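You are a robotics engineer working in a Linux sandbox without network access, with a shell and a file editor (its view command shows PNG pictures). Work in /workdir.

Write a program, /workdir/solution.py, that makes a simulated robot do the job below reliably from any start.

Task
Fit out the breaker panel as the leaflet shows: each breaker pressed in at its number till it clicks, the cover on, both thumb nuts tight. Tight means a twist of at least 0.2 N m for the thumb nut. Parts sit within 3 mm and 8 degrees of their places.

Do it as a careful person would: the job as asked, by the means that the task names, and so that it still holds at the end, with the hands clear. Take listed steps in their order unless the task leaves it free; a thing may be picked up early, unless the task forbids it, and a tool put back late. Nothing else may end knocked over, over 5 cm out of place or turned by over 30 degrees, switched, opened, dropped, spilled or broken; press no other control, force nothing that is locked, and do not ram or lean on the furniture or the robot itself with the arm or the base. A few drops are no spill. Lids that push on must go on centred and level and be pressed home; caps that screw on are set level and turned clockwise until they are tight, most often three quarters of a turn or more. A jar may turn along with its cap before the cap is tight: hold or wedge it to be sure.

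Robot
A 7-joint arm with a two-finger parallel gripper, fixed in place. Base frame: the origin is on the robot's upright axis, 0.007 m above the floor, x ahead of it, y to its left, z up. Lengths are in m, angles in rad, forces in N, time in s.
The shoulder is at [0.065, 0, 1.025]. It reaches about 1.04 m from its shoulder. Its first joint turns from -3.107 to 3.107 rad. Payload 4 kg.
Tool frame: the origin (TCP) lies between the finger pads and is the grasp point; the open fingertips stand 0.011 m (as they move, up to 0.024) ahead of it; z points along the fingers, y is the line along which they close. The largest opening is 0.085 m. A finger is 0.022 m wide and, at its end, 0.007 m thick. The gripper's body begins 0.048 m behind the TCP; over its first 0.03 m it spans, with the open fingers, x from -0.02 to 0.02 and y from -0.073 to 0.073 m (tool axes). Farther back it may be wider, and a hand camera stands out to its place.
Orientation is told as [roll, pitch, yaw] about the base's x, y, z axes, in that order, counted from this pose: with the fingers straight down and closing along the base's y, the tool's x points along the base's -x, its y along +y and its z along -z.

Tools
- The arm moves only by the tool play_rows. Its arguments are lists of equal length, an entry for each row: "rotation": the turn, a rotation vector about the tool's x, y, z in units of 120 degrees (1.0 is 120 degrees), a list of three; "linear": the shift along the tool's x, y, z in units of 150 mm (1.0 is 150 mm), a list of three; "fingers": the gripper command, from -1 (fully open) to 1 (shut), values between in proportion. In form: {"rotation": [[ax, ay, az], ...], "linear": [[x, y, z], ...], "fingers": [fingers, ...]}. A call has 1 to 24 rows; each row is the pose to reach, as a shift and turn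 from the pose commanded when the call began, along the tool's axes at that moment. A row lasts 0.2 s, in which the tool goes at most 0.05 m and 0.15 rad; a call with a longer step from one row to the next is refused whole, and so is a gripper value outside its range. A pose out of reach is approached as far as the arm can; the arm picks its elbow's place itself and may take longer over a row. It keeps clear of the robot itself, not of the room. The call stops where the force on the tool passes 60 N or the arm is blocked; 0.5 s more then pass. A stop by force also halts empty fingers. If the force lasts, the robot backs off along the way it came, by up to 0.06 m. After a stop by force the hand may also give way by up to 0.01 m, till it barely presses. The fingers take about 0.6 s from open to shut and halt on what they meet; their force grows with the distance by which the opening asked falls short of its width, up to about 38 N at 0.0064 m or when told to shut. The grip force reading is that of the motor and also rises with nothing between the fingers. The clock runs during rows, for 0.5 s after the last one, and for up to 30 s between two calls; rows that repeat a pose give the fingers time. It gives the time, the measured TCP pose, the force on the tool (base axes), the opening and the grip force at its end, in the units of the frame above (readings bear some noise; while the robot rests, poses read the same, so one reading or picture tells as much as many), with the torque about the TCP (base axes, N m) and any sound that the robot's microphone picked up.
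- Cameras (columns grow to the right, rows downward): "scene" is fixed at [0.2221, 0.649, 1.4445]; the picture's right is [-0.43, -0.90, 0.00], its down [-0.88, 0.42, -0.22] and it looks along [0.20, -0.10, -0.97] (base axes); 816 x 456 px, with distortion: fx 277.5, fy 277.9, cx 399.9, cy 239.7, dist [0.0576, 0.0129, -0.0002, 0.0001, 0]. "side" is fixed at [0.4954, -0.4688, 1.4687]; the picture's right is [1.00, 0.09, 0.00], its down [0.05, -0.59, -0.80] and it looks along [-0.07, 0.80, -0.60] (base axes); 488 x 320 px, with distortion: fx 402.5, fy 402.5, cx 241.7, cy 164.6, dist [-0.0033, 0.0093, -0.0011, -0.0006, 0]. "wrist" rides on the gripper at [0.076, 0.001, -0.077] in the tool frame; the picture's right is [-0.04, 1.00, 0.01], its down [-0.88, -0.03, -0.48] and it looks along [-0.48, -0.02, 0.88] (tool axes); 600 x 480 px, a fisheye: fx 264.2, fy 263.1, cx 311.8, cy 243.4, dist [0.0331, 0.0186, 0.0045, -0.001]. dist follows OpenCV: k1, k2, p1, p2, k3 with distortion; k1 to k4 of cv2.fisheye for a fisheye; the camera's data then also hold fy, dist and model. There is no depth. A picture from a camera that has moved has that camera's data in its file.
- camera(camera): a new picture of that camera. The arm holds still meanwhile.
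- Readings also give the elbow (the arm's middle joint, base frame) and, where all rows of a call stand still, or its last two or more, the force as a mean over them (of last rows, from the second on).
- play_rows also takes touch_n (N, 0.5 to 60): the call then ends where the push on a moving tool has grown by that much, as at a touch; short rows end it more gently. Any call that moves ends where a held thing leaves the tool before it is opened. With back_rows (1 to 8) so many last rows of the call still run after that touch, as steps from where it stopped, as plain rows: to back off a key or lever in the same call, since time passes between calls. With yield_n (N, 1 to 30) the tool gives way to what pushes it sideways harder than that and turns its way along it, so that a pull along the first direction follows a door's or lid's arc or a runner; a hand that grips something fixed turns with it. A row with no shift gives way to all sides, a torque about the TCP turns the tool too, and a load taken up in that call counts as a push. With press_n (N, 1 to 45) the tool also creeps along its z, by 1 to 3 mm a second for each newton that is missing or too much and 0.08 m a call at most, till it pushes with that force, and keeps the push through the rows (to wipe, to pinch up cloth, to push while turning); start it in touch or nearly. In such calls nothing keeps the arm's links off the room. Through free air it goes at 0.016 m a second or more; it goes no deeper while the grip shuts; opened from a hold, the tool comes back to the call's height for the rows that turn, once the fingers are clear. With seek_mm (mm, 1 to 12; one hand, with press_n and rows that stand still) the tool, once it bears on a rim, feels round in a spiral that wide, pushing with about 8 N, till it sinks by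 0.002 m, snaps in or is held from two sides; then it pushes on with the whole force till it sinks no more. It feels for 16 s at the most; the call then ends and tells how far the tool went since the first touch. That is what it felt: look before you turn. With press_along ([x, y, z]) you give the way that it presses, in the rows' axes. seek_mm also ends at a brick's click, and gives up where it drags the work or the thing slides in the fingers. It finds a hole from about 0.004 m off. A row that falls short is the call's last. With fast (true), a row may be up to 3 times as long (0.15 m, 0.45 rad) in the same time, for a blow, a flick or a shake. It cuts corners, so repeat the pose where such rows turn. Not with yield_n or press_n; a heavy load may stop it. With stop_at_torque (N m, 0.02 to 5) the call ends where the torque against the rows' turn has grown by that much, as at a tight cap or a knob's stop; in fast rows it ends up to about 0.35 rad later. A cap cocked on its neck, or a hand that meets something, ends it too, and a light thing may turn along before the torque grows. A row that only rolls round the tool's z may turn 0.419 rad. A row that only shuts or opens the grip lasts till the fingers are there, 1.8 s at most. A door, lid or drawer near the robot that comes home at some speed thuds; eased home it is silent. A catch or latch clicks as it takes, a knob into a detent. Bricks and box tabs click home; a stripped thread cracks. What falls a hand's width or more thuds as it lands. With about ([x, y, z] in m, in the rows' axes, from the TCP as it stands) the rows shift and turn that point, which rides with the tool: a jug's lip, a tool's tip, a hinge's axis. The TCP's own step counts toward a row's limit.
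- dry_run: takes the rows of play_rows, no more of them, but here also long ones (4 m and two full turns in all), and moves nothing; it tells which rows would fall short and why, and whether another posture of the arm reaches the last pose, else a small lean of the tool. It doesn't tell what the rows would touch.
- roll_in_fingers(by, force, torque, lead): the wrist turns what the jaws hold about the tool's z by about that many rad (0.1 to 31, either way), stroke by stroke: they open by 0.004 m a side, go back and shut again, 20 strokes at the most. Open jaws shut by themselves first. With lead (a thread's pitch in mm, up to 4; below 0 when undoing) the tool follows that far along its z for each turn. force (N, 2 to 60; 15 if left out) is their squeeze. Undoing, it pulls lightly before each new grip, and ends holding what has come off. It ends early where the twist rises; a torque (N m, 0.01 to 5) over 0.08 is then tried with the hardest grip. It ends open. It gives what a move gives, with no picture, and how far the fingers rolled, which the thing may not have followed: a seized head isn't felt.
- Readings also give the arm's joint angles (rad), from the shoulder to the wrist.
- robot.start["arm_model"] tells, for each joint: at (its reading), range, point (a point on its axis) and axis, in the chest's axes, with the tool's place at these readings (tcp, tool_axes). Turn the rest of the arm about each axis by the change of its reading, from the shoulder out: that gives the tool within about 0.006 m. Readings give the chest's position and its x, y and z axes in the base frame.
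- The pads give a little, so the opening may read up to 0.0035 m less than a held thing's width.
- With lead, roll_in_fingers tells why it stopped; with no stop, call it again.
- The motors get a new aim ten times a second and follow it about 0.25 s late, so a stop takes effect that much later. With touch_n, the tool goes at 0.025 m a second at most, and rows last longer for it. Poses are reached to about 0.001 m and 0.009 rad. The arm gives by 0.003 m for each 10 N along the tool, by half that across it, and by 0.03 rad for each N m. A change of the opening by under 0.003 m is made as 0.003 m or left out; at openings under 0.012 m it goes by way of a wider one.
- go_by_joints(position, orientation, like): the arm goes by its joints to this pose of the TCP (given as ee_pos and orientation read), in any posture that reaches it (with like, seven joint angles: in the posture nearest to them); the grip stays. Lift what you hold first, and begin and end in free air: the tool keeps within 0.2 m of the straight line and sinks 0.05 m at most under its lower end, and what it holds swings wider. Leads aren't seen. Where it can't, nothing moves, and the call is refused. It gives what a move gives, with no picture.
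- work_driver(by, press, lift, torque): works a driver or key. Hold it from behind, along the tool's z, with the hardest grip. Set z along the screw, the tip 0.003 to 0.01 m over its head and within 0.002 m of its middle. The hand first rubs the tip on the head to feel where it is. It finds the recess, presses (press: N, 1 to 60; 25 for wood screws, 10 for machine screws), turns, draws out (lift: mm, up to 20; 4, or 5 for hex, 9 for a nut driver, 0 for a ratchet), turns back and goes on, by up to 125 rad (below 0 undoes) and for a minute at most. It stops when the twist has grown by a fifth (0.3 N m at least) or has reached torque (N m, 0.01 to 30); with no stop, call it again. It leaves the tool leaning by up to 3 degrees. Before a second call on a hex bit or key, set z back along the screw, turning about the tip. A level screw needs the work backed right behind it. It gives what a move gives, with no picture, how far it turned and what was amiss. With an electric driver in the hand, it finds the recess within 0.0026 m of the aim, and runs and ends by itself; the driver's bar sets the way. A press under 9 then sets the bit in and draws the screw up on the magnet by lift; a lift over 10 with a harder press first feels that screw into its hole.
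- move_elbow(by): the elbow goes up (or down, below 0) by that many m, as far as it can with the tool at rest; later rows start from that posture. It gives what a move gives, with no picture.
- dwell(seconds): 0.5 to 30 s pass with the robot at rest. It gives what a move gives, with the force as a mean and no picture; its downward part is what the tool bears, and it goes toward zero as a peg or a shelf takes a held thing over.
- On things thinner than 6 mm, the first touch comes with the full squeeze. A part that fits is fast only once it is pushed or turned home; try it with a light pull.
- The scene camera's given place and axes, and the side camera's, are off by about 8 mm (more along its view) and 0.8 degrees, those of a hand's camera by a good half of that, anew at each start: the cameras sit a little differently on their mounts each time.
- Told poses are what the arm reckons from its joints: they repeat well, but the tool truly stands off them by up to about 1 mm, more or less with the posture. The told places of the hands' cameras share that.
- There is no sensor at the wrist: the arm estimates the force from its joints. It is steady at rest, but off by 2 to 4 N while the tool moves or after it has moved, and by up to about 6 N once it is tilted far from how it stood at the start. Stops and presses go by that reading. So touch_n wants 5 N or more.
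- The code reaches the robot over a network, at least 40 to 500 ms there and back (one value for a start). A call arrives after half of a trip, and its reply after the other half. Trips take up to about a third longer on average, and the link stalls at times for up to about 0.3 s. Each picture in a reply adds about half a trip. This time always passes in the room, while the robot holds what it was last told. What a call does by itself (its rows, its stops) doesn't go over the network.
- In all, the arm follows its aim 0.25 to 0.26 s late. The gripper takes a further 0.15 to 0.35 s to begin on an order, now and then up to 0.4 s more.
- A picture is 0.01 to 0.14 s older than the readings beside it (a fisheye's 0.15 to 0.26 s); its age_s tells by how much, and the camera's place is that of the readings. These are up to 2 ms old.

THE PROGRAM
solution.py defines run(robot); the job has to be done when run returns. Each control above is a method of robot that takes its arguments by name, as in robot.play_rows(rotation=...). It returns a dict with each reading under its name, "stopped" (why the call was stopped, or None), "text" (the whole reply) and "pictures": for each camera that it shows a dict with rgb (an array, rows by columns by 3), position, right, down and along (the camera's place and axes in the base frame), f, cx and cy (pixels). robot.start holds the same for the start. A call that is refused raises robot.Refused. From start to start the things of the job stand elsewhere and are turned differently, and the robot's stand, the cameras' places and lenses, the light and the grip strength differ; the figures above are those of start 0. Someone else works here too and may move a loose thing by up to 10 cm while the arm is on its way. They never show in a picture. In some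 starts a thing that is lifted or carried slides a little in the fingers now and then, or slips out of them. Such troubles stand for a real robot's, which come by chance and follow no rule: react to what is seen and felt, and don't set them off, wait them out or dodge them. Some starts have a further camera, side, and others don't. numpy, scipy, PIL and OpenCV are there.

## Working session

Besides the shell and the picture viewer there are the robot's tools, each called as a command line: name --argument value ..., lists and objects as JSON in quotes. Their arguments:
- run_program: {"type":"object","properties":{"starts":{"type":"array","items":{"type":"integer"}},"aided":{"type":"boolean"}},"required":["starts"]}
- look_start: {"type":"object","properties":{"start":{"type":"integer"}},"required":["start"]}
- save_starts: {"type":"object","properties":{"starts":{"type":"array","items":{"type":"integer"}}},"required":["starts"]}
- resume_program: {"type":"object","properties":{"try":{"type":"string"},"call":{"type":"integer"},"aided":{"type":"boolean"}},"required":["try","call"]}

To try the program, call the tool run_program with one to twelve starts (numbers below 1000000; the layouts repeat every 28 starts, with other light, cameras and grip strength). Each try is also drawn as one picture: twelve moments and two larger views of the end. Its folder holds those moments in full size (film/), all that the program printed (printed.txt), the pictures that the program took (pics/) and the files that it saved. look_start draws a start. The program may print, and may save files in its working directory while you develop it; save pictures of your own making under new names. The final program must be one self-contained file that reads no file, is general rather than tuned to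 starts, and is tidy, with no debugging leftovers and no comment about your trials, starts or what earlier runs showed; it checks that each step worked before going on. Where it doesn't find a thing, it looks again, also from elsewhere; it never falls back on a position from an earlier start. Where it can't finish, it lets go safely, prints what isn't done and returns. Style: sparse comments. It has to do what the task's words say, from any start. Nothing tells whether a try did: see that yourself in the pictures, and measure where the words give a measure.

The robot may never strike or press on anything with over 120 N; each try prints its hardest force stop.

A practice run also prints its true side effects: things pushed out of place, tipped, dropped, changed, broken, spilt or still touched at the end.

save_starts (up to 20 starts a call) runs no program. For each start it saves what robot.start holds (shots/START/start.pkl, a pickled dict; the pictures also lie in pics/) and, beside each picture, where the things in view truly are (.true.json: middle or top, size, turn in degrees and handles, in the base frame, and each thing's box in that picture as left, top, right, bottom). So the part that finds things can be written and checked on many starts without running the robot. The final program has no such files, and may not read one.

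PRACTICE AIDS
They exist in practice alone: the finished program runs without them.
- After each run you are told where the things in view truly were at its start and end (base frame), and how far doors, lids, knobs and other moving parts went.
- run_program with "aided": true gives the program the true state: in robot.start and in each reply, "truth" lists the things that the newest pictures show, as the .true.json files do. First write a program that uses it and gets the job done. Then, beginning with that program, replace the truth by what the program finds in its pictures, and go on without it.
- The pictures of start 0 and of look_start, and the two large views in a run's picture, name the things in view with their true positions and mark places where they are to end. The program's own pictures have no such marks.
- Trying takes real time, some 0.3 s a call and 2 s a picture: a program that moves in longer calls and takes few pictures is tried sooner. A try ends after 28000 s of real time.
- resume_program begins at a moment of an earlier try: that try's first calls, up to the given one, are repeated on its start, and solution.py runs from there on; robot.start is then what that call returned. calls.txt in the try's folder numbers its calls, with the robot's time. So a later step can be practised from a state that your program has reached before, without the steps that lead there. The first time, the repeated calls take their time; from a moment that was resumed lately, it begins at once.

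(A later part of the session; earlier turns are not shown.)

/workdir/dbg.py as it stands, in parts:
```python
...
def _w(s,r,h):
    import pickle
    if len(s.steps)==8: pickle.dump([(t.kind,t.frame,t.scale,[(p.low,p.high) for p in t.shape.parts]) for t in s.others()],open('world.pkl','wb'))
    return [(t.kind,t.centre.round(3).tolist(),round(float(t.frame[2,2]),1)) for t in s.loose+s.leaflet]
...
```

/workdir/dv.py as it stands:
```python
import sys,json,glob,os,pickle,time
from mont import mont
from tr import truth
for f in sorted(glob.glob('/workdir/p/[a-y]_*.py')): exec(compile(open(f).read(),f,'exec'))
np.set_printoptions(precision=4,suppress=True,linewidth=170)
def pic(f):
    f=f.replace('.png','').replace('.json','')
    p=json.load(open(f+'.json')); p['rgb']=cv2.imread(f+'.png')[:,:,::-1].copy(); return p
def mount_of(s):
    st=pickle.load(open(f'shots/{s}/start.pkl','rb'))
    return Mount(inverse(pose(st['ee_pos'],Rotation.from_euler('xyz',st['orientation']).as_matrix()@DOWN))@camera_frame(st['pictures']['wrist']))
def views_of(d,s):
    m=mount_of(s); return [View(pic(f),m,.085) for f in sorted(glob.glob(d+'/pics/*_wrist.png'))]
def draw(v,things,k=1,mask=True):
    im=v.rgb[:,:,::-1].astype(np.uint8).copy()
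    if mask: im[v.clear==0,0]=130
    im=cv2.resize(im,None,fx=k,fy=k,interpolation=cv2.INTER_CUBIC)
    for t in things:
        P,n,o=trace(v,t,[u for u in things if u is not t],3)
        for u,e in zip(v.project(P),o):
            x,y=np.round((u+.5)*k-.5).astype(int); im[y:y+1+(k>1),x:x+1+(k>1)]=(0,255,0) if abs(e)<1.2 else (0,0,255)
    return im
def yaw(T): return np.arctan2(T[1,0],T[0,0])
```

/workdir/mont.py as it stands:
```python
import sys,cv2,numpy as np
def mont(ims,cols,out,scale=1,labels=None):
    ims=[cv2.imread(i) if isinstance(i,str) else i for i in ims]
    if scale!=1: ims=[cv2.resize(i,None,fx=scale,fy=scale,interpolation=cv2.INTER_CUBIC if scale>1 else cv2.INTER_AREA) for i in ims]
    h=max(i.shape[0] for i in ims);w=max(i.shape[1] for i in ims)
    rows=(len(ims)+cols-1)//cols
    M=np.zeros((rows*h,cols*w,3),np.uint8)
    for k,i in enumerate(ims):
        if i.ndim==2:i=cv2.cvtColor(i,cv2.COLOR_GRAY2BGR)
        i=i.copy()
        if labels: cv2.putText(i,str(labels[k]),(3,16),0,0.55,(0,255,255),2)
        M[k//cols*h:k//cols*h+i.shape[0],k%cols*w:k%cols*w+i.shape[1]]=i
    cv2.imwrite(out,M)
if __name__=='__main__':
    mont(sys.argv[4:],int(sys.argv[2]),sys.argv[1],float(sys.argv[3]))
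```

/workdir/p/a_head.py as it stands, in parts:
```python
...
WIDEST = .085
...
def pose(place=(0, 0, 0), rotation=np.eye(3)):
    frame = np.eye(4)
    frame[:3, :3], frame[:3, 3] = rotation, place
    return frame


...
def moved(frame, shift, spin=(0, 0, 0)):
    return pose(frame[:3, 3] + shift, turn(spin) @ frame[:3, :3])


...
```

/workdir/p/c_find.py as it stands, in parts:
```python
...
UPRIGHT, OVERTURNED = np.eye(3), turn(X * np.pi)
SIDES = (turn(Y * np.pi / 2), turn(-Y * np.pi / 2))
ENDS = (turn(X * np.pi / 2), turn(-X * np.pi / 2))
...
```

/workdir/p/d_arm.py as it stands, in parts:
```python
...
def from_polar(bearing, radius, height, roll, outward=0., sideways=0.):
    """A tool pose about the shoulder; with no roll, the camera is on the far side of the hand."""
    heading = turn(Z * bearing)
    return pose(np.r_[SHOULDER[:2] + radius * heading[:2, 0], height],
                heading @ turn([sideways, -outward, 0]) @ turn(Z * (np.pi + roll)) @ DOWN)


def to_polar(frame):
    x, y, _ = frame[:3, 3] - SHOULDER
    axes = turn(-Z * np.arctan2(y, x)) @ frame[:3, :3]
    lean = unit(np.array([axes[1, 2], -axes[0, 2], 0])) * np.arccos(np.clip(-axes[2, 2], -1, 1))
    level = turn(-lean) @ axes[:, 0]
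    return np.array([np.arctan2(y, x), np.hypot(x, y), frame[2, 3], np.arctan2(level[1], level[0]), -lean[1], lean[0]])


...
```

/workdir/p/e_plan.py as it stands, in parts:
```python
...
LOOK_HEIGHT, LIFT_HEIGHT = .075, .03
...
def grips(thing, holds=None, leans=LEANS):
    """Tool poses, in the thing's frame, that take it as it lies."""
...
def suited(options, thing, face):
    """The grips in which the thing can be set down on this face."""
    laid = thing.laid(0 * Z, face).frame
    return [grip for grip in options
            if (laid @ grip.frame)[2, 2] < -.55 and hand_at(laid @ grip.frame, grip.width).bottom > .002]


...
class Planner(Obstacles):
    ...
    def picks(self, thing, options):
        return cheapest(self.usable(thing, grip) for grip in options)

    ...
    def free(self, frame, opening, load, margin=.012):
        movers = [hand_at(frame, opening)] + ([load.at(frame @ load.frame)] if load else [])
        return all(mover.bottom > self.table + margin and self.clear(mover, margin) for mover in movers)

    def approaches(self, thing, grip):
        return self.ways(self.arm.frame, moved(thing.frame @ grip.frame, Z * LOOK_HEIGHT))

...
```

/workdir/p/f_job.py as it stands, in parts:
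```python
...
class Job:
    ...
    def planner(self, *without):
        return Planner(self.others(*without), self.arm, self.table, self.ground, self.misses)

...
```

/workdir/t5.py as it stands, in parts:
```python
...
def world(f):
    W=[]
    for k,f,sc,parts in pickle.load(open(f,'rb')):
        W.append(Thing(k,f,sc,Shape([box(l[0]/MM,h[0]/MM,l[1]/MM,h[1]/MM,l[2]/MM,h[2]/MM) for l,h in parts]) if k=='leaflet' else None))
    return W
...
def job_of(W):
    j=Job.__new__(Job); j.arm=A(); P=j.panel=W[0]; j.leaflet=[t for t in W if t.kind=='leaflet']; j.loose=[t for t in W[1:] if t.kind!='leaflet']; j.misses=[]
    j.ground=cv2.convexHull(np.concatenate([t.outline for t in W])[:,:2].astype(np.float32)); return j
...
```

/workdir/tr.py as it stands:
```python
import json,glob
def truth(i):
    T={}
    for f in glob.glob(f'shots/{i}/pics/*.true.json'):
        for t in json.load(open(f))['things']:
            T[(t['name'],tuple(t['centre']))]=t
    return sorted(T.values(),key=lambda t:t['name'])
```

```bash
cd /workdir && cat p/e_plan.py
```

```text
# ---------------------------------------------------------------- planning

Grip = collections.namedtuple('Grip', 'cost frame width opening')
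Move = collections.namedtuple('Move', 'cost grip target')
LOOK_HEIGHT, LIFT_HEIGHT = .075, .03
LEANS = np.radians([0, 12, -12, 24, -24, 36, -36, 45, -45, 54, -54])

# Ways to hold a part: cost, closing axis, width, middle, and a plane that the fingertips stay beyond.
BY_CAP = (0, Y, 42, (0, 0, 52), (Z, 45.5))
BREAKER_HOLDS = [BY_CAP, (.6, Y, 74, (0, 0, 28), (Z, 12)), (1.2, Y, 74, (0, 0, 16), (-Z, -32)),
                 (.7, Z, 44, (0, 28, 22), (Y, 23)), (.9, Z, 45, (0, -28, 22.5), (-Y, 23))]
COVER_HOLDS = [(.3 * k, Y, 12, (0, y, 8), (Z, 3.5)) for k, y in enumerate(HANDLES)]
NUT_HOLDS = [(0, turn(Z * k * np.pi / 8) @ X, NUT_WIDTH, (0, 0, 9), fence)
             for fence in ((Z, 4), (-Z, -12)) for k in range(8)]


def holds_of(kind):
    if kind in CAPS:
        width = 2 * CAPS[kind][1] + .6
        return BREAKER_HOLDS + [(.4, X, width, (0, 0, 36), (Z, 12)), (1., X, width, (0, 0, 16), (-Z, -32))]
    return COVER_HOLDS if kind == 'cover' else NUT_HOLDS


def cheapest(options):
    return sorted(filter(None, options), key=lambda option: option.cost)


class Obstacles:
    def __init__(self, things):
        self.axes, self.middles, self.halves, self.berths = map(np.array, zip(*(
            (thing.frame[:3, :3], thing.world((part.low + part.high) / 2), (part.high - part.low) * thing.scale / 2,
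             .008 * (thing.kind == 'leaflet')) for thing in things for part in thing.shape.bulk)))

    def distances(self, points, boxes=slice(None)):
        local = (points - self.middles[boxes, None]) @ self.axes[boxes]
        return norm(np.maximum(np.abs(local) - self.halves[boxes, None], 0)) - self.berths[boxes, None]

    def clear(self, mover, margin):
        box_corners = mover.world(mover.shape.corners)
        near = self.distances(box_corners.mean(1)) < margin + .006 + norm(box_corners[:, 0] - box_corners[:, 7]) / 2
        return all(self.distances(mover.world(part.skin[0]), boxes).min() > margin + part.skin[1]
                   for part, boxes in zip(mover.shape.bulk, near.T) if boxes.any())


def hand_at(frame, opening, closing_to=None):
    reach = tip_ahead(closing_to) - tip_ahead(opening) if closing_to else 0
    return Thing('hand', frame @ pose(Z * reach), shape=hand_shape(round(opening / MM)))


def grips(thing, holds=None, leans=LEANS):
    """Tool poses, in the thing's frame, that take it as it lies."""
    up, scale, itself = thing.frame[2, :3], thing.scale * MM, Obstacles([thing])
    floor = thing.bottom - thing.frame[2, 3] + .003
    for hold, lean, sign in itertools.product(holds or holds_of(thing.kind), leans, (1, -1)):
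        cost, axis, width, middle, (fence, limit) = hold
        along, width = turn(axis * lean) @ unit(axis * (axis @ up) - up), width * scale
        if abs(axis @ up) > .6 or along @ fence > .02:
            continue
        axes = np.c_[np.cross(sign * axis, along), sign * axis, along]
        for extra, depth in ((0, .01), (.1, .004), (.4, -.003)):
            tip = np.multiply(middle, scale) + along * depth
            for normal, least in ((fence, limit * scale), (up, floor)):
                tip += normal * max(0, least + .011 * abs(normal @ axes[:, 0]) - normal @ tip)
            frame = pose(tip - along * tip_ahead(width), axes)
            if itself.clear(hand_at(thing.frame @ frame, width + .004, width), 0):
                yield Grip(cost + extra, frame, width, None)
            if thing.kind not in CAPS or along @ fence < -.9:
                break


def suited(options, thing, face):
    """The grips in which the thing can be set down on this face."""
    laid = thing.laid(0 * Z, face).frame
    return [grip for grip in options
            if (laid @ grip.frame)[2, 2] < -.55 and hand_at(laid @ grip.frame, grip.width).bottom > .002]


def fitting_grips(part):
    """The grips in which a part can be put into its place."""
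    if part.kind == 'nut':
        return list(grips(part, leans=[0]))
    options = grips(part, leans=LEANS[:5]) if part.kind == 'cover' else grips(part, [BY_CAP], [0])
    return [grip._replace(cost=grip.cost + effort + 2 * norm(grip.frame[:2, 2]) + .3 * (1 - grip.frame[0, 0]))
            for grip in options for effort in [strain(part.frame @ grip.frame)] if effort < 1]


def effort_at(frame):
    """The strain at a grip and over it; infinite where that is too much."""
    worst = np.maximum(strain(frame), strain(pose(Z * LOOK_HEIGHT) @ frame))
    return np.where(worst < 1, worst, np.inf)


def raised(polar, height):
    """A polar pose at another height, drawn in as far as the arm's reach asks."""
    polar = np.r_[polar[:2], height, polar[3:]]
    while norm(wrist_of(from_polar(*polar))) > .73 and polar[1] > .3:
        polar[1] -= .004
    return polar


class Planner(Obstacles):
    """Chooses grips, places to set things down and paths, clear of the given things."""

    def __init__(self, things, arm, table, ground, misses):
        """ground is an outline that surely lies on the table; misses are the tool poses of grips that went wrong."""
        super().__init__(things)
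        self.arm, self.table, self.ground, self.misses = arm, table, ground, misses

    def usable(self, thing, grip):
        """The grip with its opening and full cost for the thing as it lies, or None."""
        frame, found = thing.frame @ grip.frame, None
        cost = grip.cost + effort_at(frame) + .5 * sum(np.abs(frame - miss).max() < .03 for miss in self.misses)
        for extra, spare, margin in ((.9, .009, .0015), (.3, .014, .004), (0, .022, .008)) if cost < np.inf else ():
            opening = min(WIDEST, grip.width + spare)
            hand = hand_at(frame, opening, grip.width)
            if hand.bottom < self.table + .0015 or not self.clear(hand, margin):
                break
            found = grip._replace(cost=cost + extra, opening=opening)
        return found

    def picks(self, thing, options):
        return cheapest(self.usable(thing, grip) for grip in options)

    def ways(self, start, goal, opening=WIDEST, load=None):
        """Paths that go up, across and down again, as low as there is room; load is a thing in the tool's frame."""
        a, b = to_polar(start), to_polar(goal)
        ends = [b + [0, 0, 0, wind, 0, 0] for wind in (0, 2 * np.pi, -2 * np.pi) if abs(b[3] + wind - a[3]) < 6.2]
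        for via_middle, end in itertools.product((False, True), ends):
            for height in np.clip(a[2], b[2], b[2] + .05) + np.array([0, .025, .05, .08, .12, .17, .22]):
                keys = [raised(a, max(a[2], height)), raised(end, height)]
                if via_middle:
                    keys[1:1] = [np.r_[key[0], np.clip(key[1], .46, .56), key[2:4], 0, 0] for key in keys]
                across = [from_polar(*keys[0])] + sweep(keys)
                if strain(np.array(across)).max() < max(1.1, strain(start) + .1) and \
                        all(self.free(frame, opening, load) for frame in across):
                    yield sweep([a, *keys, end])
                    break

    def route(self, goal, opening=WIDEST, load=None):
        return next(filter(self.arm.allows, self.ways(self.arm.frame, goal, opening, load)), None)

    def free(self, frame, opening, load, margin=.012):
        movers = [hand_at(frame, opening)] + ([load.at(frame @ load.frame)] if load else [])
        return all(mover.bottom > self.table + margin and self.clear(mover, margin) for mover in movers)

    def approaches(self, thing, grip):
        return self.ways(self.arm.frame, moved(thing.frame @ grip.frame, Z * LOOK_HEIGHT))

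    def feasible(self, thing, grip, target=None):
        """Whether the arm can get to the grip, and on from there to the target."""
        start, carries = thing.frame @ grip.frame, [[]]
        if target:
            end = target.frame @ grip.frame
            carries = [path + [end] for path in self.ways(moved(start, Z * LIFT_HEIGHT), moved(end, Z * LIFT_HEIGHT),
                                                          grip.width, thing.at(inverse(grip.frame)))]
        return any(self.arm.allows(approach + [start] + carry)
                   for approach in self.approaches(thing, grip) for carry in carries)

    def spots(self, thing, keep_off):
        """Places on the table, with a cost that favours near and roomy ones."""
        shifts = np.array(list(itertools.product(*[np.arange(-.6, .61, .02)] * 2, [0])))
        points = np.r_[thing.centre[:2], self.table] + shifts
        room = self.distances(points).min(0) - thing.radius
        if keep_off:
            room[Obstacles(keep_off).distances(points + Z * .04).min(0) < thing.radius + .04] = -1
        costs, found = 3 * norm(shifts) + 12 * np.maximum(0, .04 - room), []
        for k in np.argsort(costs):
            if len(found) < 14 and room[k] > -.4 * thing.radius and .33 < norm(points[k, :2] - SHOULDER[:2]) < .8 and \
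                    cv2.pointPolygonTest(self.ground, points[k, :2].tolist(), True) > .03 and \
                    all(norm(points[k] - spot) > .05 for _, spot in found):
                found.append((costs[k], points[k]))
        return found

    def transfers(self, thing, picks, spots, face, next_grips, onward):
        """Moves that set the thing down on this face where one of the next grips can take it, about cheapest first.

        onward gives the cheapest way on from a target and its usable next grips, or None.
        """
        picks = suited(picks, thing, face)[:10]
        if not (picks and spots and next_grips):
            return
        costs, targets = zip(*((cost + .15 * norm(turn_of(target.frame[:3, :3] @ thing.frame[:3, :3].T)), target)
                               for cost, spot in spots for target in spun(thing, spot, 16, [face])))
        frames = np.array([target.frame for target in targets])[:, None]
        now, later = (effort_at(frames @ [grip.frame for grip in options]) + [grip.cost for grip in options]
                      for options in (picks, next_grips))
        hopes = (now.T + costs + later.min(1)).T

        @functools.cache
        def way_on(k):
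            options = self.clear(targets[k], .012) and self.picks(targets[k], next_grips)
            return options and onward(targets[k], options)

        found = []
        for k, j in zip(*np.unravel_index(np.argsort(hopes, None), hopes.shape)):
            while found and (found[0].cost < hopes[k, j] + .1 or len(found) > 40):
                yield found.pop(0)
            if hopes[k, j] == np.inf or way_on.cache_info().currsize > 80:
                break
            placed = self.usable(targets[k], picks[j])
            if placed and way_on(k):
                grip = placed._replace(opening=min(placed.opening, picks[j].opening))
                found = cheapest(found + [Move(costs[k] + placed.cost + way_on(k).cost, grip, targets[k])])
        yield from found

    def regrip(self, thing, place, keep_off=()):
        """Stand the thing up where it can be taken for fitting, or else lay it where it can be stood up."""
        def stand_up(thing, picks, spots):
            return self.transfers(thing, picks, spots, UPRIGHT, fitting, lambda _, options: options[0])

        def stand_up_there(target, options):
            return next(stand_up(target, options, [(.5, np.r_[target.centre[:2], self.table])]), None)

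        def first_feasible(moves):
            tries = collections.Counter()
            for move in moves:
                tries[id(move.grip.frame)] += 1
                if tries[id(move.grip.frame)] in (1, 4, 12) and self.feasible(thing, move.grip, move.target):
                    return move
            return None

        fitting, spots = fitting_grips(thing.at(place)), self.spots(thing, keep_off)
        picks = [grip for grip in self.picks(thing, grips(thing))
                 if self.free(moved(thing.frame @ grip.frame, Z * LOOK_HEIGHT), WIDEST, None, .004)]
        moves = cheapest([first_feasible(stand_up(thing, picks, spots))])
        for faces, enough in ((SIDES, 2.7), (ENDS, 6)) if thing.kind != 'cover' else ():
            for face in faces if not moves or moves[0].cost > enough else ():
                next_grips = cheapest(suited(grips(thing.laid(0 * Z, face)), thing, UPRIGHT))[:24]
                options = self.transfers(thing, picks, spots, face, next_grips, stand_up_there)
                moves = cheapest(moves + [first_feasible(options)])
        return moves[0] if moves else None

    def next_move(self, thing, place):
        """Take the thing for fitting if that can be done as it lies."""
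        def rolling(grip):
            end = 0 if thing.kind == 'nut' else to_polar(place @ grip.frame)[3]
            return grip._replace(cost=grip.cost + .1 * abs(to_polar(thing.frame @ grip.frame)[3] - end))

        for grip in self.picks(thing, map(rolling, fitting_grips(thing.at(place)))) if thing.frame[2, 2] > .7 else ():
            if self.feasible(thing, grip):
                return Move(grip.cost, grip, None)
        return self.regrip(thing, place)
```

```bash
cd /workdir && head -c 29000 p/f_job.py
```

```text
# ---------------------------------------------------------------- the job

ATTEMPTS = 8
TIGHT, STROKE = .2, 1.2
CAMERA_RIGHT = -np.pi / 2
ARCS = [(.58, CAMERA_RIGHT, np.linspace(-.7, 1., 6)), (.5, -CAMERA_RIGHT, np.linspace(.7, -1., 6)),
        (.64, 0, np.linspace(-.85, .85, 6))]
NUDGES = np.array([(0, 0, 0), (0, 0, 0), (1, 0, 0), (0, 1, 0), (0, -1, 0), (-1, 0, 0),
                   (1, 1, 0), (1, -1, 0), (-1, 1, 0), (-1, -1, 0)]) * 1.2 * MM


def name_of(kind):
    return f'{kind} A breaker' if kind in CAPS else kind


def apart(a, b):
    """The most that any corner, or end of a nut's axis, lies apart between two poses of a thing."""
    points = corners(a.shape.low, a.shape.high) * (Z if a.kind == 'nut' else 1)
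    return norm(a.world(points) - b.world(points)).max()


class Job:
    def __init__(self, robot):
        self.arm = Arm(robot)
        self.steps = [(amps, (x, 0, SEAT_Z)) for amps, x in SEATS] + [('cover', (0, 0, RIM_Z))]
        self.steps += [('nut', (*stud, RIM_Z + PLATE_Z)) for stud in STUDS]
        self.panel = self.ground = self.held = self.source = None
        self.leaflet, self.loose, self.misses = [], [], []

    @property
    def table(self):
        return self.panel.frame[2, 3]

    def others(self, *without):
        return [self.panel, *self.leaflet, *(thing for thing in self.loose if thing not in without)]

    def planner(self, *without):
        return Planner(self.others(*without), self.arm, self.table, self.ground, self.misses)

    def place_of(self, offset, panel=None):
        panel = panel or self.panel
        return panel.frame @ pose(np.multiply(offset, MM * panel.scale))

    # ---- looking around

    def look_from(self, frame):
        self.arm.swing(frame)
        return self.arm.look()

    def viewpoint(self, target, distance, quarter_turns, outward, sideways):
        choices = [self.arm.vantage(target, distance, quarter_turns * np.pi / 2, outward + more, sideways)
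                   for more in np.arange(0, 1, .08)]
        return min(choices, key=lambda frame: max(.5, strain(frame)))

    def measure_panel(self):
        """Find the panel and the leaflet, and from several sides the panel's pose and size and the camera's mount."""
        arm = self.arm
        start = to_polar(arm.frame)[0]
        for radius, step in itertools.product((.48, .58), (0, 1, 2, -1, -2)):
            views = [self.look_from(from_polar(start + step * np.copysign(.5, .3 - start), radius, 1.07, CAMERA_RIGHT))]
            panel = find_panel(views[0])
            if not panel:
                continue
            views += [self.look_from(self.viewpoint(panel.centre, .24, *angles)) for angles in (
                (-1, -.3, 0), (-1, .1, .45), (-1, 0, 0), (-1, .1, -.45), (0, .1, -.45), (0, .1, .45), (1, -.3, 0), (1, .15, 0))]
            views += [self.look_from(self.viewpoint(panel.centre, .38, 1, 0, 0)), *self.look_at_leaflet(panel, .12)]
            panel = fit(views, panel, slack=(.02, .02, .03, 0, 0, .1), reaches=(20, 14, 9, 6, 4, 3, 3), calibrate=True)
            if support(views, panel) > .5:
                leaflet = find_leaflet(*views[-2:], panel) or find_leaflet(*self.look_at_leaflet(panel, .07), panel)
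                self.panel, self.leaflet = panel, [leaflet] if leaflet else []
                return
            arm.mount.frame = arm.mount.told
        raise Setback('the panel was not found')

    def look_at_leaflet(self, panel, beyond):
        bearing, radius, height = to_polar(pose(panel.frame[:3, 3]))[:3]
        return [self.look_from(from_polar(bearing + side, radius + beyond, height + .33, 0, .3)) for side in (-.04, .04)]

    def look_around(self, spot, distance):
        views = []
        for angles in ((0, 0, 0), (-1, 0, .4), (-1, .45, 0), (0, .1, -.45), (1, 0, -.3), (1, -.4, 0)):
            goal, planner = self.viewpoint(spot + Z * .04, distance, *angles), self.planner()
            path = planner.free(goal, WIDEST, None) and planner.route(goal)
            if path:
                self.arm.follow(path)
                views.append(self.arm.look())
        self.rise()
        return views

    def survey(self, *places):
        """Find the parts that are still to be fitted; look closer and from more sides as long as any is in doubt."""
        found, views, bearing = [], [], to_polar(pose(self.panel.centre))[0]
        for radius, roll, offsets in ARCS:
            views += [self.look_from(from_polar(bearing + offset, radius, self.table + .31, roll, 1.5 * (radius - .5)))
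                      for offset in offsets]
            self.find(found, views)
            sure = [thing for _, thing in distinct(found, SURE)]
            for place in [*places, *(thing.centre for thing in self.loose if thing not in sure)]:
                missing = self.missing(found)
                if missing:
                    spot = np.r_[place[:2], self.table]
                    self.find(found, self.look_around(spot, .34 if 'cover' in missing else .25) or views, spot)
            if len(self.loose) == len(self.steps):
                break
            places = [self.panel.centre][:len(views) == len(offsets)]
        if self.ground is None:
            feet = np.concatenate([thing.outline for thing in self.others()])
            self.ground = cv2.convexHull(feet[:, :2].astype(np.float32))

    def best_of(self, found, least):
        wanted, things = collections.Counter(kind for kind, _ in self.steps), [thing for _, thing in distinct(found, least)]
        return [thing for kind in wanted for thing in [thing for thing in things if thing.kind == kind][:wanted[kind]]]

    def missing(self, found):
        return set(collections.Counter(kind for kind, _ in self.steps)
                   - collections.Counter(thing.kind for thing in self.best_of(found, SURE)))

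    def find(self, found, views, spot=None):
        """Add to the (score, thing) pairs what the views show of the missing parts; near the spot they may have fallen."""
        def add(kinds, finder, *more):
            if self.missing(found) & kinds:
                found.extend(finder(views, self.panel, [self.panel, *self.leaflet, *self.best_of(found, SURE)], *more))

        add(set(CAPS), find_breakers, self.missing(found))
        add({'cover'}, find_cover)
        if spot is not None:
            for amps in CAPS:
                add({amps}, find_fallen_breaker, amps, spot)
            add({'cover'}, find_fallen_cover, spot)
        add({'nut'}, find_nuts, spot is not None)
        self.loose = self.best_of(found, .5)

    # ---- taking and carrying

    def travel(self, goal):
        arm = self.arm
        if not self.held:
            arm.jaws = WIDEST
        path = self.planner().route(goal, arm.opening if self.held else WIDEST, self.held)
        if not path:
            raise Setback('there is no free way')
        arm.follow(path)
        self.check_grip()

    def check_grip(self):
        if self.held and abs(self.arm.opening + .001 - self.source[1].width) > .004:
            raise Setback(f'the {name_of(self.held.kind)} is not in the fingers as it should be')

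    def close_look(self, thing):
        """The thing's pose from where the hand is now."""
        view, others = self.arm.look(), self.others(thing)
        score, seen = best_fit([view], [thing], others, reaches=(12, 7, 4, 3))
        if thing.kind != 'cover':
            twin = pose(Z * .0158 * thing.scale, OVERTURNED) if thing.kind == 'nut' else pose(rotation=turn(Z * np.pi))
            rival = best_fit([view], [seen.at(seen.frame @ twin)], others)
            score, seen = rival if rival[0] > score + .1 * (thing.kind == 'nut') else (score, seen)
        if score < .45:
            raise Setback(f'the {name_of(thing.kind)} is not where it was')
        return seen

    def pick(self, thing, grip):
        """Take the thing and lift it a little; False if a closer look asks for a new plan."""
        arm = self.arm
        self.travel(moved(thing.frame @ grip.frame, Z * LOOK_HEIGHT))
        planned, thing.frame = thing.at(thing.frame), self.close_look(thing).frame
        if apart(thing, planned) > .005:
            return False
        if thing.kind == 'nut' and abs(thing.frame[2, 2]) > .9:
            thing.frame = moved(planned.frame, thing.centre - planned.centre)
        goal = thing.frame @ grip.frame
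        entry = goal @ pose(-Z * .005)
        self.misses.append(goal)
        arm.set_jaws(grip.opening)
        arm.settle(moved(entry, Z * .04))
        if not arm.play([entry, goal], touch_n=12):
            raise Setback(f'the fingers met something beside the {name_of(thing.kind)}')
        arm.set_jaws(0)
        self.loose.remove(thing)
        self.held, self.source = thing.at(inverse(arm.frame) @ thing.frame), (arm.frame, grip)
        self.check_grip()
        view = arm.look()
        seen = fit([view], thing, self.others(), slack=(.002, .002, .0003, 0, 0, .03), reaches=(9, 5, 3, 3))
        if support([view], seen, self.others()) > .4:
            self.held = seen.at(inverse(view.tool) @ seen.frame)
        arm.follow(between(arm.frame, moved(goal, Z * LIFT_HEIGHT), .012))
        self.check_grip()
        return True

    def remeasure(self, view):
        """See how the held thing sits in the fingers now."""
        self.check_grip()
        before = self.held.at(view.tool @ self.held.frame)
        slack = (.003, .003, .003, .05, .05, .02)
        near = fit([view], before, self.others(), slack=slack, reaches=(5, 3, 3))
        wide = fit([view], before, self.others(), slack=np.multiply(slack, 4), reaches=(26, 18, 12, 8, 5, 3, 3))
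        score, seen = max(((support([view], thing, self.others()) + bonus, thing)
                           for bonus, thing in ((.05, near), (0, wide))), key=lambda entry: entry[0])
        if score < .35:
            raise Setback(f'the {name_of(before.kind)} has shifted in the fingers')
        if apart(seen, before) > .001 and score > support([view], before, self.others()) + .2:
            self.held = seen.at(inverse(view.tool) @ seen.frame)

    def tool_for(self, place, above=0.):
        return moved(place, Z * above) @ inverse(self.held.frame)

    def release(self, opening=None):
        arm = self.arm
        arm.set_jaws(opening or self.source[1].opening)
        self.held = None
        arm.glide(from_polar(*raised(to_polar(arm.aim), arm.aim[2, 3] + LOOK_HEIGHT)), .02)

    def set_down(self, target):
        arm = self.arm
        self.travel(self.tool_for(target.frame, LIFT_HEIGHT))
        self.remeasure(arm.look())
        arm.follow(between(arm.frame, self.tool_for(target.frame, .012), .012))
        arm.glide(self.tool_for(target.frame, -.0005), .005, touch_n=8)
        self.loose.append(target)
        self.release()

    def fetch(self, kind, place):
        """Get a part into the hand the way it is fitted, setting it down in between as often as that takes."""
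        for _ in range(8):
            thing, move = self.plan(kind, place)
            if self.pick(thing, move.grip):
                if not move.target:
                    return
                self.set_down(move.target)
        raise Setback(f'the {name_of(kind)} does not stay as it is put')

    def plan(self, kind, place):
        """The next move of a part of this kind, or of one that is in its way."""
        def nearest(things, point):
            return sorted(things, key=lambda thing: norm(thing.centre - point))

        parts = nearest((thing for thing in self.loose if thing.kind == kind), self.arm.frame[:3, 3])
        parts.sort(key=lambda part: norm(part.centre - self.panel.centre) > self.panel.radius)
        for part in parts:
            move = self.planner(part).next_move(part, place)
            if move:
                return part, move
        for count, part in itertools.product((2, 3, 4), parts):
            crowd = nearest(self.loose, part.centre)[:count]
            wish = self.planner(*crowd).next_move(part, place)
            hand = wish and hand_at(part.frame @ wish.grip.frame, WIDEST)
            for other in crowd[:0:-1] if wish else ():
                move = self.planner(other).regrip(other, place, [hand, other])
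                if move:
                    return other, move
        raise Setback(f'there is no way to take the {name_of(kind)}' if parts else f'no {name_of(kind)} is seen')

    # ---- fitting

    def sight(self, views, offset):
        """The place on the panel as the pictures show it from this posture."""
        held = [self.held.at(view.tool @ self.held.frame) for view in views if self.held]
        slack = (.0003, .0003, .0002, 0, 0, .001)
        return self.place_of(offset, fit(views, self.panel, self.others()[1:] + held, slack=slack, reaches=(4, 3, 3)))

    def height_over(self, place):
        return (self.arm.frame @ self.held.frame - place)[2, 3]

    def line_up(self, offset, above, shift):
        """Hold the part over its place, look at both, and correct the difference."""
        arm, shift = self.arm, self.panel.frame[:3, :3] @ shift
        arm.follow(between(arm.frame, self.tool_for(moved(self.place_of(offset), shift), above), .02))
        view = arm.look()
        self.remeasure(view)
        return self.sight([view], offset)

    def fit_breaker(self, offset):
        arm, axes, aside = self.arm, self.panel.frame[:3, :3], .004 * X
        self.travel(self.tool_for(moved(self.place_of(offset), axes @ aside), .09))
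        place = self.line_up(offset, .09, aside)
        arm.settle(self.tool_for(moved(place, axes @ aside), .085))
        if not arm.glide(self.tool_for(moved(place, axes @ aside), .018), touch_n=10):
            raise Setback('the breaker met something over its seat')
        for nudge in NUDGES:
            place = moved(self.line_up(offset, .018, aside), axes @ nudge)
            arm.settle(self.tool_for(place, .016))
            clicked = self.press(place)
            arm.glide(self.tool_for(place, 0 if clicked else .018), .008)
            if clicked:
                return self.release()
        raise Setback('the breaker does not click in')

    def press(self, place):
        """Push down harder step by step, until the breaker clicks or proves to stand on something."""
        arm = self.arm
        for depth in np.arange(-.012, .04, .004):
            arm.glide(self.tool_for(place, -depth), .005)
            height = self.height_over(place)
            if ('snap' in arm.heard or 'click' in arm.heard) and height < .004:
                return True
            self.check_grip()
            if arm.stopped or arm.force[2] > (10 if height > .004 else 48) or norm(arm.force[:2]) > 25:
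                return False
        return False

    def fit_cover(self, offset):
        arm, axes = self.arm, self.panel.frame[:3, :3]
        self.travel(self.tool_for(self.place_of(offset), .045))
        self.line_up(offset, .045, 0 * X)
        for nudge in NUDGES:
            place = moved(self.line_up(offset, .022, 0 * X), axes @ nudge)
            arm.settle(self.tool_for(place, .02))
            arm.glide(self.tool_for(place, -.001), .004, touch_n=7)
            view = arm.look()
            self.remeasure(view)
            if apart(self.held.at(view.tool @ self.held.frame), self.held.at(place)) < .005:
                return self.release()
            arm.glide(moved(arm.aim, Z * .025), .008)
        raise Setback('the cover does not go down over the studs')

    def fit_nut(self, offset):
        """The strokes are short and lie across the row of breakers, so that the open fingers stay off it."""
        arm, place = self.arm, self.place_of(offset)
        across = np.diag([np.sign(offset[0]), -np.sign(offset[0]), -1]) @ turn(-Z * .7)
        width = NUT_WIDTH * MM * self.panel.scale
        grip = pose(Z * (.0045 + tip_ahead(width)), across)
        if self.held:
            self.held = self.held.at(pose(self.held.frame[:3, 3], across.T))
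        self.travel(moved(place @ grip, Z * .045))
        place = self.sight([arm.look()], offset)
        if self.held:
            if not any(self.start_thread(moved(place, 1.5 * nudge)) for nudge in NUDGES[1:6]):
                raise Setback('the nut does not take on its stud')
            place[:2, 3] = (place + arm.frame @ self.held.frame)[:2, 3] / 2
        self.held = None
        self.tighten(place @ grip, width)
        self.release(width + .006)

    def start_thread(self, place):
        """Feel the nut onto its stud, turn it under a light push, and try it with a light pull."""
        arm = self.arm
        arm.settle(self.tool_for(place, .02))
        self.check_grip()
        arm.send([pose()] * 3, press_n=10, seek_mm=5)
        arm.aim = arm.frame
        arm.glide(moved(arm.aim, -Z * .0035))
        arm.roll(0, STROKE, .21)
        self.check_grip()
        before = arm.frame[2, 3]
        arm.glide(moved(arm.aim, Z * .008))
        caught = arm.frame[2, 3] - before < .0012
        arm.glide(moved(arm.aim, Z * (-.0045 if caught else .014)))
        return caught

    def tighten(self, first, width):
        arm, idle, firm, astray = self.arm, [], 0, True
        for _ in range(50):
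            if astray:
                arm.set_jaws(width + .006)
                arm.settle(first)
            else:
                arm.roll(width + .006, -STROKE)
            idle.append(arm.twist)
            astray = not arm.roll(0, STROKE, .21, stop_at_torque=.4) or arm.twist - np.median(idle) > 1.4 * TIGHT
            if abs(arm.opening - width) > .004:
                break
            if astray:
                twists = []
                for _ in range(5):
                    arm.roll(0, .05)
                    twists.append(arm.twist - np.median(idle))
                firm += np.mean(twists) > 1.4 * TIGHT
                if np.mean(twists) > 2.2 * TIGHT or firm == 3:
                    return
        self.release(width + .006)
        raise Setback('the nut does not get tight')

    def fit_next(self):
        kind, offset = self.steps[0]
        place = self.place_of(offset)
        there = [thing for thing in self.loose if thing.kind == kind
                 and apart(thing, thing.at(place)) < {'nut': .009, 'cover': .003}.get(kind, 0)]
        if there:
            self.loose.remove(there[0])
        else:
            self.fetch(kind, place)
        if self.held or kind == 'nut':
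            {'cover': self.fit_cover, 'nut': self.fit_nut}.get(kind, self.fit_breaker)(offset)
        self.panel.shape = self.panel.shape.joined(SHAPES[kind], offset)
        del self.steps[0]

    # ---- the whole

    def rise(self):
        arm, here = self.arm, to_polar(self.arm.frame)
        arm.aim = arm.frame
        arm.play(sweep([here, raised(here, max(here[2], self.table + .16))]))
        arm.jaws, goal = WIDEST, from_polar(here[0], .5, self.table + .31, np.clip(here[3], -2, 2))
        arm.play(self.planner().route(goal) or sweep([to_polar(arm.frame), to_polar(goal)]))

    def put_back(self):
        """Set what is still held down where it was taken from."""
        arm, (home, _) = self.arm, self.source
        arm.set_jaws(0)
        if arm.opening > .005:
            arm.glide(moved(arm.aim, Z * .02), .01)
            arm.play(self.planner().route(moved(home, Z * LIFT_HEIGHT), arm.opening, self.held) or [arm.aim])
            arm.glide(moved(arm.aim, Z * (home - arm.aim)[2, 3]), .005, touch_n=6)
            self.release(min(WIDEST, arm.opening + .012))

    def clear_hand(self):
        """Empty the hand and raise it; gives the place where it was let go."""
        if self.held:
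            with contextlib.suppress(Setback):
                self.put_back()
        self.held, place = None, self.arm.frame[:3, 3]
        self.rise()
        return place

    def run(self):
        self.measure_panel()
        self.survey()
        setbacks = 0
        while self.steps and setbacks < ATTEMPTS:
            try:
                if setbacks:
                    self.survey(self.clear_hand())
                self.fit_next()
                setbacks = 0
            except Setback as trouble:
                print(f'Trying again: {trouble}.')
                setbacks += 1
        self.clear_hand()


def run(robot):
    job = Job(robot)
    try:
        job.run()
    except (Setback, robot.Refused) as trouble:
        print(f'Giving up: {trouble}.')
    print('Not done: ' + ', '.join(name_of(kind) for kind, _ in job.steps) if job.steps else 'The panel is fitted out.')
```

```bash
cd /workdir && cat dbg.py mk.sh t5.py mkx.py x1.py; ls runs
```

```text
# ---- development logging
import re as _re, time as _time, traceback as _tb
np.set_printoptions(suppress=True, linewidth=200, precision=3)
_J=[None]; _LOG=[]; ATTEMPTS=3
def _log(*a):
    _LOG.append(_re.sub(r' +',' ',_re.sub(r'array|np.float64|[(),\']','',' '.join(map(str,a))))); open('log.txt','w').write('\n'.join(_LOG)+'\n')
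def _d(a,b):
    m=inverse(b)@a; return np.r_[m[:3,3]*1e3,turn_of(m[:3,:3])*1e3].round(1)
class _Robot:
    def __init__(s,r): s._r=r; s.start=r.start; s.Refused=r.Refused; s.n=0; s.last={}; s.truth=[]
    def __getattr__(s,k):
        def f(**kw):
            s.n+=1; r=getattr(s._r,k)(**kw)
            if 'clock' in r and 'ee_pos' in r: s.last=r
            if k!='dry_run' and r.get('stopped') or r.get('heard') or 'out of reach' in r.get('text','') or k=='roll_in_fingers':
                _log(f'   #{s.n} {k}',{q:v for q,v in r.items() if q not in('text','orientation','joint angles','mean force','ft_torque','clock','gripper_force','elbow','chest position','chest axes','pictures','truth',"joints allow a turn about the tool's z of") and v is not None and not q.startswith('stopped in')})
            return r
        return f
def _wrap(cls,name,after):
    f=getattr(cls,name)
    def g(self,*a,**k):
        j=_J[0]; held=j and j.held; t0=_time.process_time()
        try: r=f(self,*a,**k)
        except Setback as e: _log(f'#{j.arm.robot.n} SETBACK in {name}: {e}'); raise
        o=after(self,r,held,*a)
        dt=_time.process_time()-t0
        if o is not None: _log(f'#{j.arm.robot.n} t{j.arm.robot.last.get("clock",0):.0f} {name}',o,f'({dt:.0f}s)' if dt>4 else '')
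        return r
    setattr(cls,name,g)
_S=[0]; _sup=support
def support(*a): _S.append(round(float(_sup(*a)),2)); return _S[-1]
def _w(s,r,h):
    import pickle
    if len(s.steps)==8: pickle.dump([(t.kind,t.frame,t.scale,[(p.low,p.high) for p in t.shape.parts]) for t in s.others()],open('world.pkl','wb'))
    return [(t.kind,t.centre.round(3).tolist(),round(float(t.frame[2,2]),1)) for t in s.loose+s.leaflet]
_wrap(Job,'measure_panel',lambda s,r,h:(s.panel.frame[:3,3].round(4).tolist(),round(float(np.arctan2(s.panel.frame[1,0],s.panel.frame[0,0])),4),round(float(s.panel.scale),4),_S[-1],_d(s.arm.mount.frame,s.arm.mount.told)))
_wrap(Job,'survey',_w)
_wrap(Job,'close_look',lambda s,r,h,t:(t.kind,_S[-2:],_d(r.frame,t.frame)))
_wrap(Job,'pick',lambda s,r,h,t,g:r and (s.arm.opening,_S[-1],_d(s.held.frame,inverse(g.frame)),np.round(s.arm.robot.last['joint angles'],1)))
def _p(s,r,h,*a):
    t,r=r; return f"{t.kind} c{r.cost:.1f} w{r.grip.width:.3f} o{r.grip.opening:.3f} {to_polar(t.frame@r.grip.frame).round(2)} -> {r.target and (round(r.target.frame[2,2]),to_polar(r.target.frame@r.grip.frame).round(2))}"
_wrap(Job,'plan',_p)
_wrap(Arm,'allows',lambda s,r,h,p:None if r else to_polar(p[-1]).round(2))
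_wrap(Job,'find',lambda s,r,h,f,v,*a:(len(v),[(t.kind,c) for c,t in distinct(f,.4)]))
_wrap(Job,'start_thread',lambda s,r,h,p:(bool(r),_d(s.arm.frame@s.held.frame,p)))
_wrap(Job,'tighten',lambda s,r,h,f,l:(r,_T[-22:],len(_T),_T.clear()))
_T=[]
_wrap(Arm,'roll',lambda s,r,h,j,*a:_T.append(s.twist) if j==0 else None)
_F=[]; _fit=fit
def fit(*a,**k): _F[:]=_F[-1:]+[_fit(*a,**k)]; return _F[-1]
_wrap(Job,'remeasure',lambda s,r,h,v:(_S[-3:],_d(_F[-2].frame,v.tool@h.frame),'' if s.held is h else ('TAKEN',_d(s.held.frame,h.frame))))
_wrap(Job,'sight',lambda s,r,h,v,o:_d(r,s.place_of(o)))
_wrap(Job,'press',lambda s,r,h,p:(r,s.arm.force,_d(s.arm.frame@s.held.frame,p)))
_wrap(Arm,'settle',lambda s,r,h,g:_d(s.frame,g) if h else None)
def run(robot):
    t0=_time.time(); job=_J[0]=Job(_Robot(robot))
    try: job.run()
    except Exception: print(_tb.format_exc()[-700:])
    print('LEFT',[k for k,_ in job.steps],f'{_time.time()-t0:.0f}s')
cd /workdir; cat p/*.py > final.py; cat final.py dbg.py > solution.py; python -c "import solution"
from dv import *
def world(f):
    W=[]
    for k,f,sc,parts in pickle.load(open(f,'rb')):
        W.append(Thing(k,f,sc,Shape([box(l[0]/MM,h[0]/MM,l[1]/MM,h[1]/MM,l[2]/MM,h[2]/MM) for l,h in parts]) if k=='leaflet' else None))
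    return W
class A:
    allows=lambda s,p:True
def job_of(W):
    j=Job.__new__(Job); j.arm=A(); P=j.panel=W[0]; j.leaflet=[t for t in W if t.kind=='leaflet']; j.loose=[t for t in W[1:] if t.kind!='leaflet']; j.misses=[]
    j.ground=cv2.convexHull(np.concatenate([t.outline for t in W])[:,:2].astype(np.float32)); return j
def simk(j,amps,x):
    P=j.panel; j.arm.frame=from_polar(*to_polar(P.frame)[:2],j.table+.2,-1.57); t0=time.time(); o=f'{amps}'
    for k in range(6):
        try: t,p=j.plan(amps,P.frame@pose([x*MM,0,.01]))
        except Setback: o+=' FAIL'; break
        if not p.target: o+=f' F{p.cost:.1f}'; j.loose.remove(t); break
        o+=f" {'' if t.kind==amps else t.kind}{'U' if p[2].frame[2,2]>.9 else 'S'}{p[0]:.1f}"; j.loose.remove(t); j.loose.append(p.target); j.arm.frame=moved(p.target.frame@p.grip.frame,Z*.075)
    return o+(f' ({time.time()-t0:.0f}s)' if time.time()-t0>3 else '')
def sim(s):
    j=job_of(world(s))
    print(s[-18:],' | '.join(simk(j,*e) for e in SEATS+[('cover',0),('nut',0),('nut',0)]),flush=True)
if __name__=='__main__':
    for s in sys.argv[1:]: sim(s)
"""mkx.py script run_dir steps_done : solution.py that restores the job's state from that run"""
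import sys,pickle,glob,re
d=sys.argv[2]
w=pickle.load(open(d+'/world.pkl','rb'))
l=[l for l in open(d+'/log.txt') if 'measure_panel' in l][0]
m=list(map(float,re.findall(r'\[([^\]]*)\]',l)[-1].split()))
src=''.join(open(f).read() for f in sorted(glob.glob('p/*.py')))
open('solution.py','w').write(src+open('dbg.py').read()+'''
import pickle
def _restore(robot):
    job=_J[0]=Job(_Robot(robot)); arm=job.arm; m=np.array(%r)*1e-3
    arm.mount.frame=arm.mount.told@pose(m[:3],turn(m[3:]))
    W=[Thing(k,f,sc,Shape([box(l[0]/MM,h[0]/MM,l[1]/MM,h[1]/MM,l[2]/MM,h[2]/MM) for l,h in parts]) if k=='leaflet' else None) for k,f,sc,parts in pickle.loads(%r)]
    job.panel=W[0]; job.leaflet=[t for t in W if t.kind=='leaflet']; job.loose=[t for t in W[1:] if t.kind!='leaflet']
    job.ground=cv2.convexHull(np.concatenate([t.outline for t in W])[:,:2].astype(np.float32))
    for _ in range(%d):
        k,o=job.steps.pop(0); job.panel.shape=job.panel.shape.joined(SHAPES[k],o)
    return job
'''%(m,pickle.dumps(w),int(sys.argv[3]))+open(sys.argv[1]).read())
def run(robot):
    job=_restore(robot); arm=job.arm
    goal=from_polar(1.72,.72,.845,-1.29,.22,-.75)
    def dry(path):
        rows=[inverse(arm.aim)@f for f in path]; t=_time.time()
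        try:
            r=robot.dry_run(rotation=[(turn_of(row[:3, :3]) / np.radians(120)).tolist() for row in rows],linear=[(row[:3, 3] / .15).tolist() for row in rows],fingers=[-1.]*len(rows))
            print(len(rows),round(_time.time()-t,1),{k:str(v)[:330] for k,v in r.items() if k!='text'},r['text'][:60])
        except Exception as e: print(len(rows),e)
    p=job.planner().route(arm.frame,goal); print(len(p))
    dry(p[::-3][::-1]); dry(p[::-7][::-1])
    q=sweep([to_polar(arm.frame),to_polar(goal)]); dry(q[::-4][::-1])
    a=to_polar(arm.frame); q=sweep([a,a+[0,0,0,4,0,0],a]); dry(q[::-7][::-1])
    q=sweep([a,a+[0,0,0,5.5,0,0],a]); dry(q[::-7][::-1])
003_start17
004_start17
005_start17
006_start17
007_start17
008_start0
008_start1
008_start10
008_start11
008_start2
008_start3
008_start4
008_start5
008_start6
008_start7
008_start8
008_start9
009_start12
009_start13
009_start15
009_start16
009_start19
009_start20
009_start21
009_start24
009_start25
009_start26
009_start34
009_start35
010_start15
010_start24
011_start15
012_start15
013_start15
014_start15
015_start15
016_start40
016_start41
016_start42
016_start43
016_start44
016_start45
016_start46
016_start47
017_start45
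```

```bash
cd /workdir && cat dv.py | head -30; cat > t6.py <<'E'
from t5 import *
j=job_of(world('runs/016_start47/world.pkl'))
P=j.panel; j.arm.frame=from_polar(*to_polar(P.frame)[:2],j.table+.2,-1.57)
t=[t for t in j.loose if t.kind==40][0]
print(t.frame.round(3), to_polar(pose(t.centre)).round(2))
for o in j.loose: print(o.kind,(o.centre-t.centre).round(3), o.frame[2,2].round(1))
pl=j.planner(t)
g=list(grips(t)); print(len(g))
pk=pl.picks(t,g); print(len(pk))
for p in pk:
    f=t.frame@p.frame
    print(round(p.cost,2),round(p.width,3),round(p.opening,3),to_polar(f).round(2),[pl.free(moved(f,Z*LOOK_HEIGHT),WIDEST,None,m) for m in (.004,.012)], [len(suited([p],t,fc)) for fc in (UPRIGHT,*SIDES,*ENDS)], len(list(pl.approaches(t,p))))
E
python t6.py
```

```text
import sys,json,glob,os,pickle,time
from mont import mont
from tr import truth
for f in sorted(glob.glob('/workdir/p/[a-y]_*.py')): exec(compile(open(f).read(),f,'exec'))
np.set_printoptions(precision=4,suppress=True,linewidth=170)
def pic(f):
    f=f.replace('.png','').replace('.json','')
    p=json.load(open(f+'.json')); p['rgb']=cv2.imread(f+'.png')[:,:,::-1].copy(); return p
def mount_of(s):
    st=pickle.load(open(f'shots/{s}/start.pkl','rb'))
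    return Mount(inverse(pose(st['ee_pos'],Rotation.from_euler('xyz',st['orientation']).as_matrix()@DOWN))@camera_frame(st['pictures']['wrist']))
def views_of(d,s):
    m=mount_of(s); return [View(pic(f),m,.085) for f in sorted(glob.glob(d+'/pics/*_wrist.png'))]
def draw(v,things,k=1,mask=True):
    im=v.rgb[:,:,::-1].astype(np.uint8).copy()
    if mask: im[v.clear==0,0]=130
    im=cv2.resize(im,None,fx=k,fy=k,interpolation=cv2.INTER_CUBIC)
    for t in things:
        P,n,o=trace(v,t,[u for u in things if u is not t],3)
        for u,e in zip(v.project(P),o):
            x,y=np.round((u+.5)*k-.5).astype(int); im[y:y+1+(k>1),x:x+1+(k>1)]=(0,255,0) if abs(e)<1.2 else (0,0,255)
    return im
def yaw(T): return np.arctan2(T[1,0],T[0,0])Traceback (most recent call last):
  File "/workdir/t6.py", line 4, in <module>
    t=[t for t in j.loose if t.kind==40][0]
      ~~~~~~~~~~~~~~~~~~~~~~~~~~~~~~~~~~^^^
IndexError: list index out of range
```

```bash
cd /workdir && python - <<'E'
import re
s=open('dbg.py').read()
s=s.replace("if len(s.steps)==8: pickle.dump(","if not _W: _W.append(1); pickle.dump(").replace("def _w(s,r,h):","_W=[]\ndef _w(s,r,h):")
open('dbg.py','w').write(s)
E
sh mk.sh
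```

```text
(no output)
```

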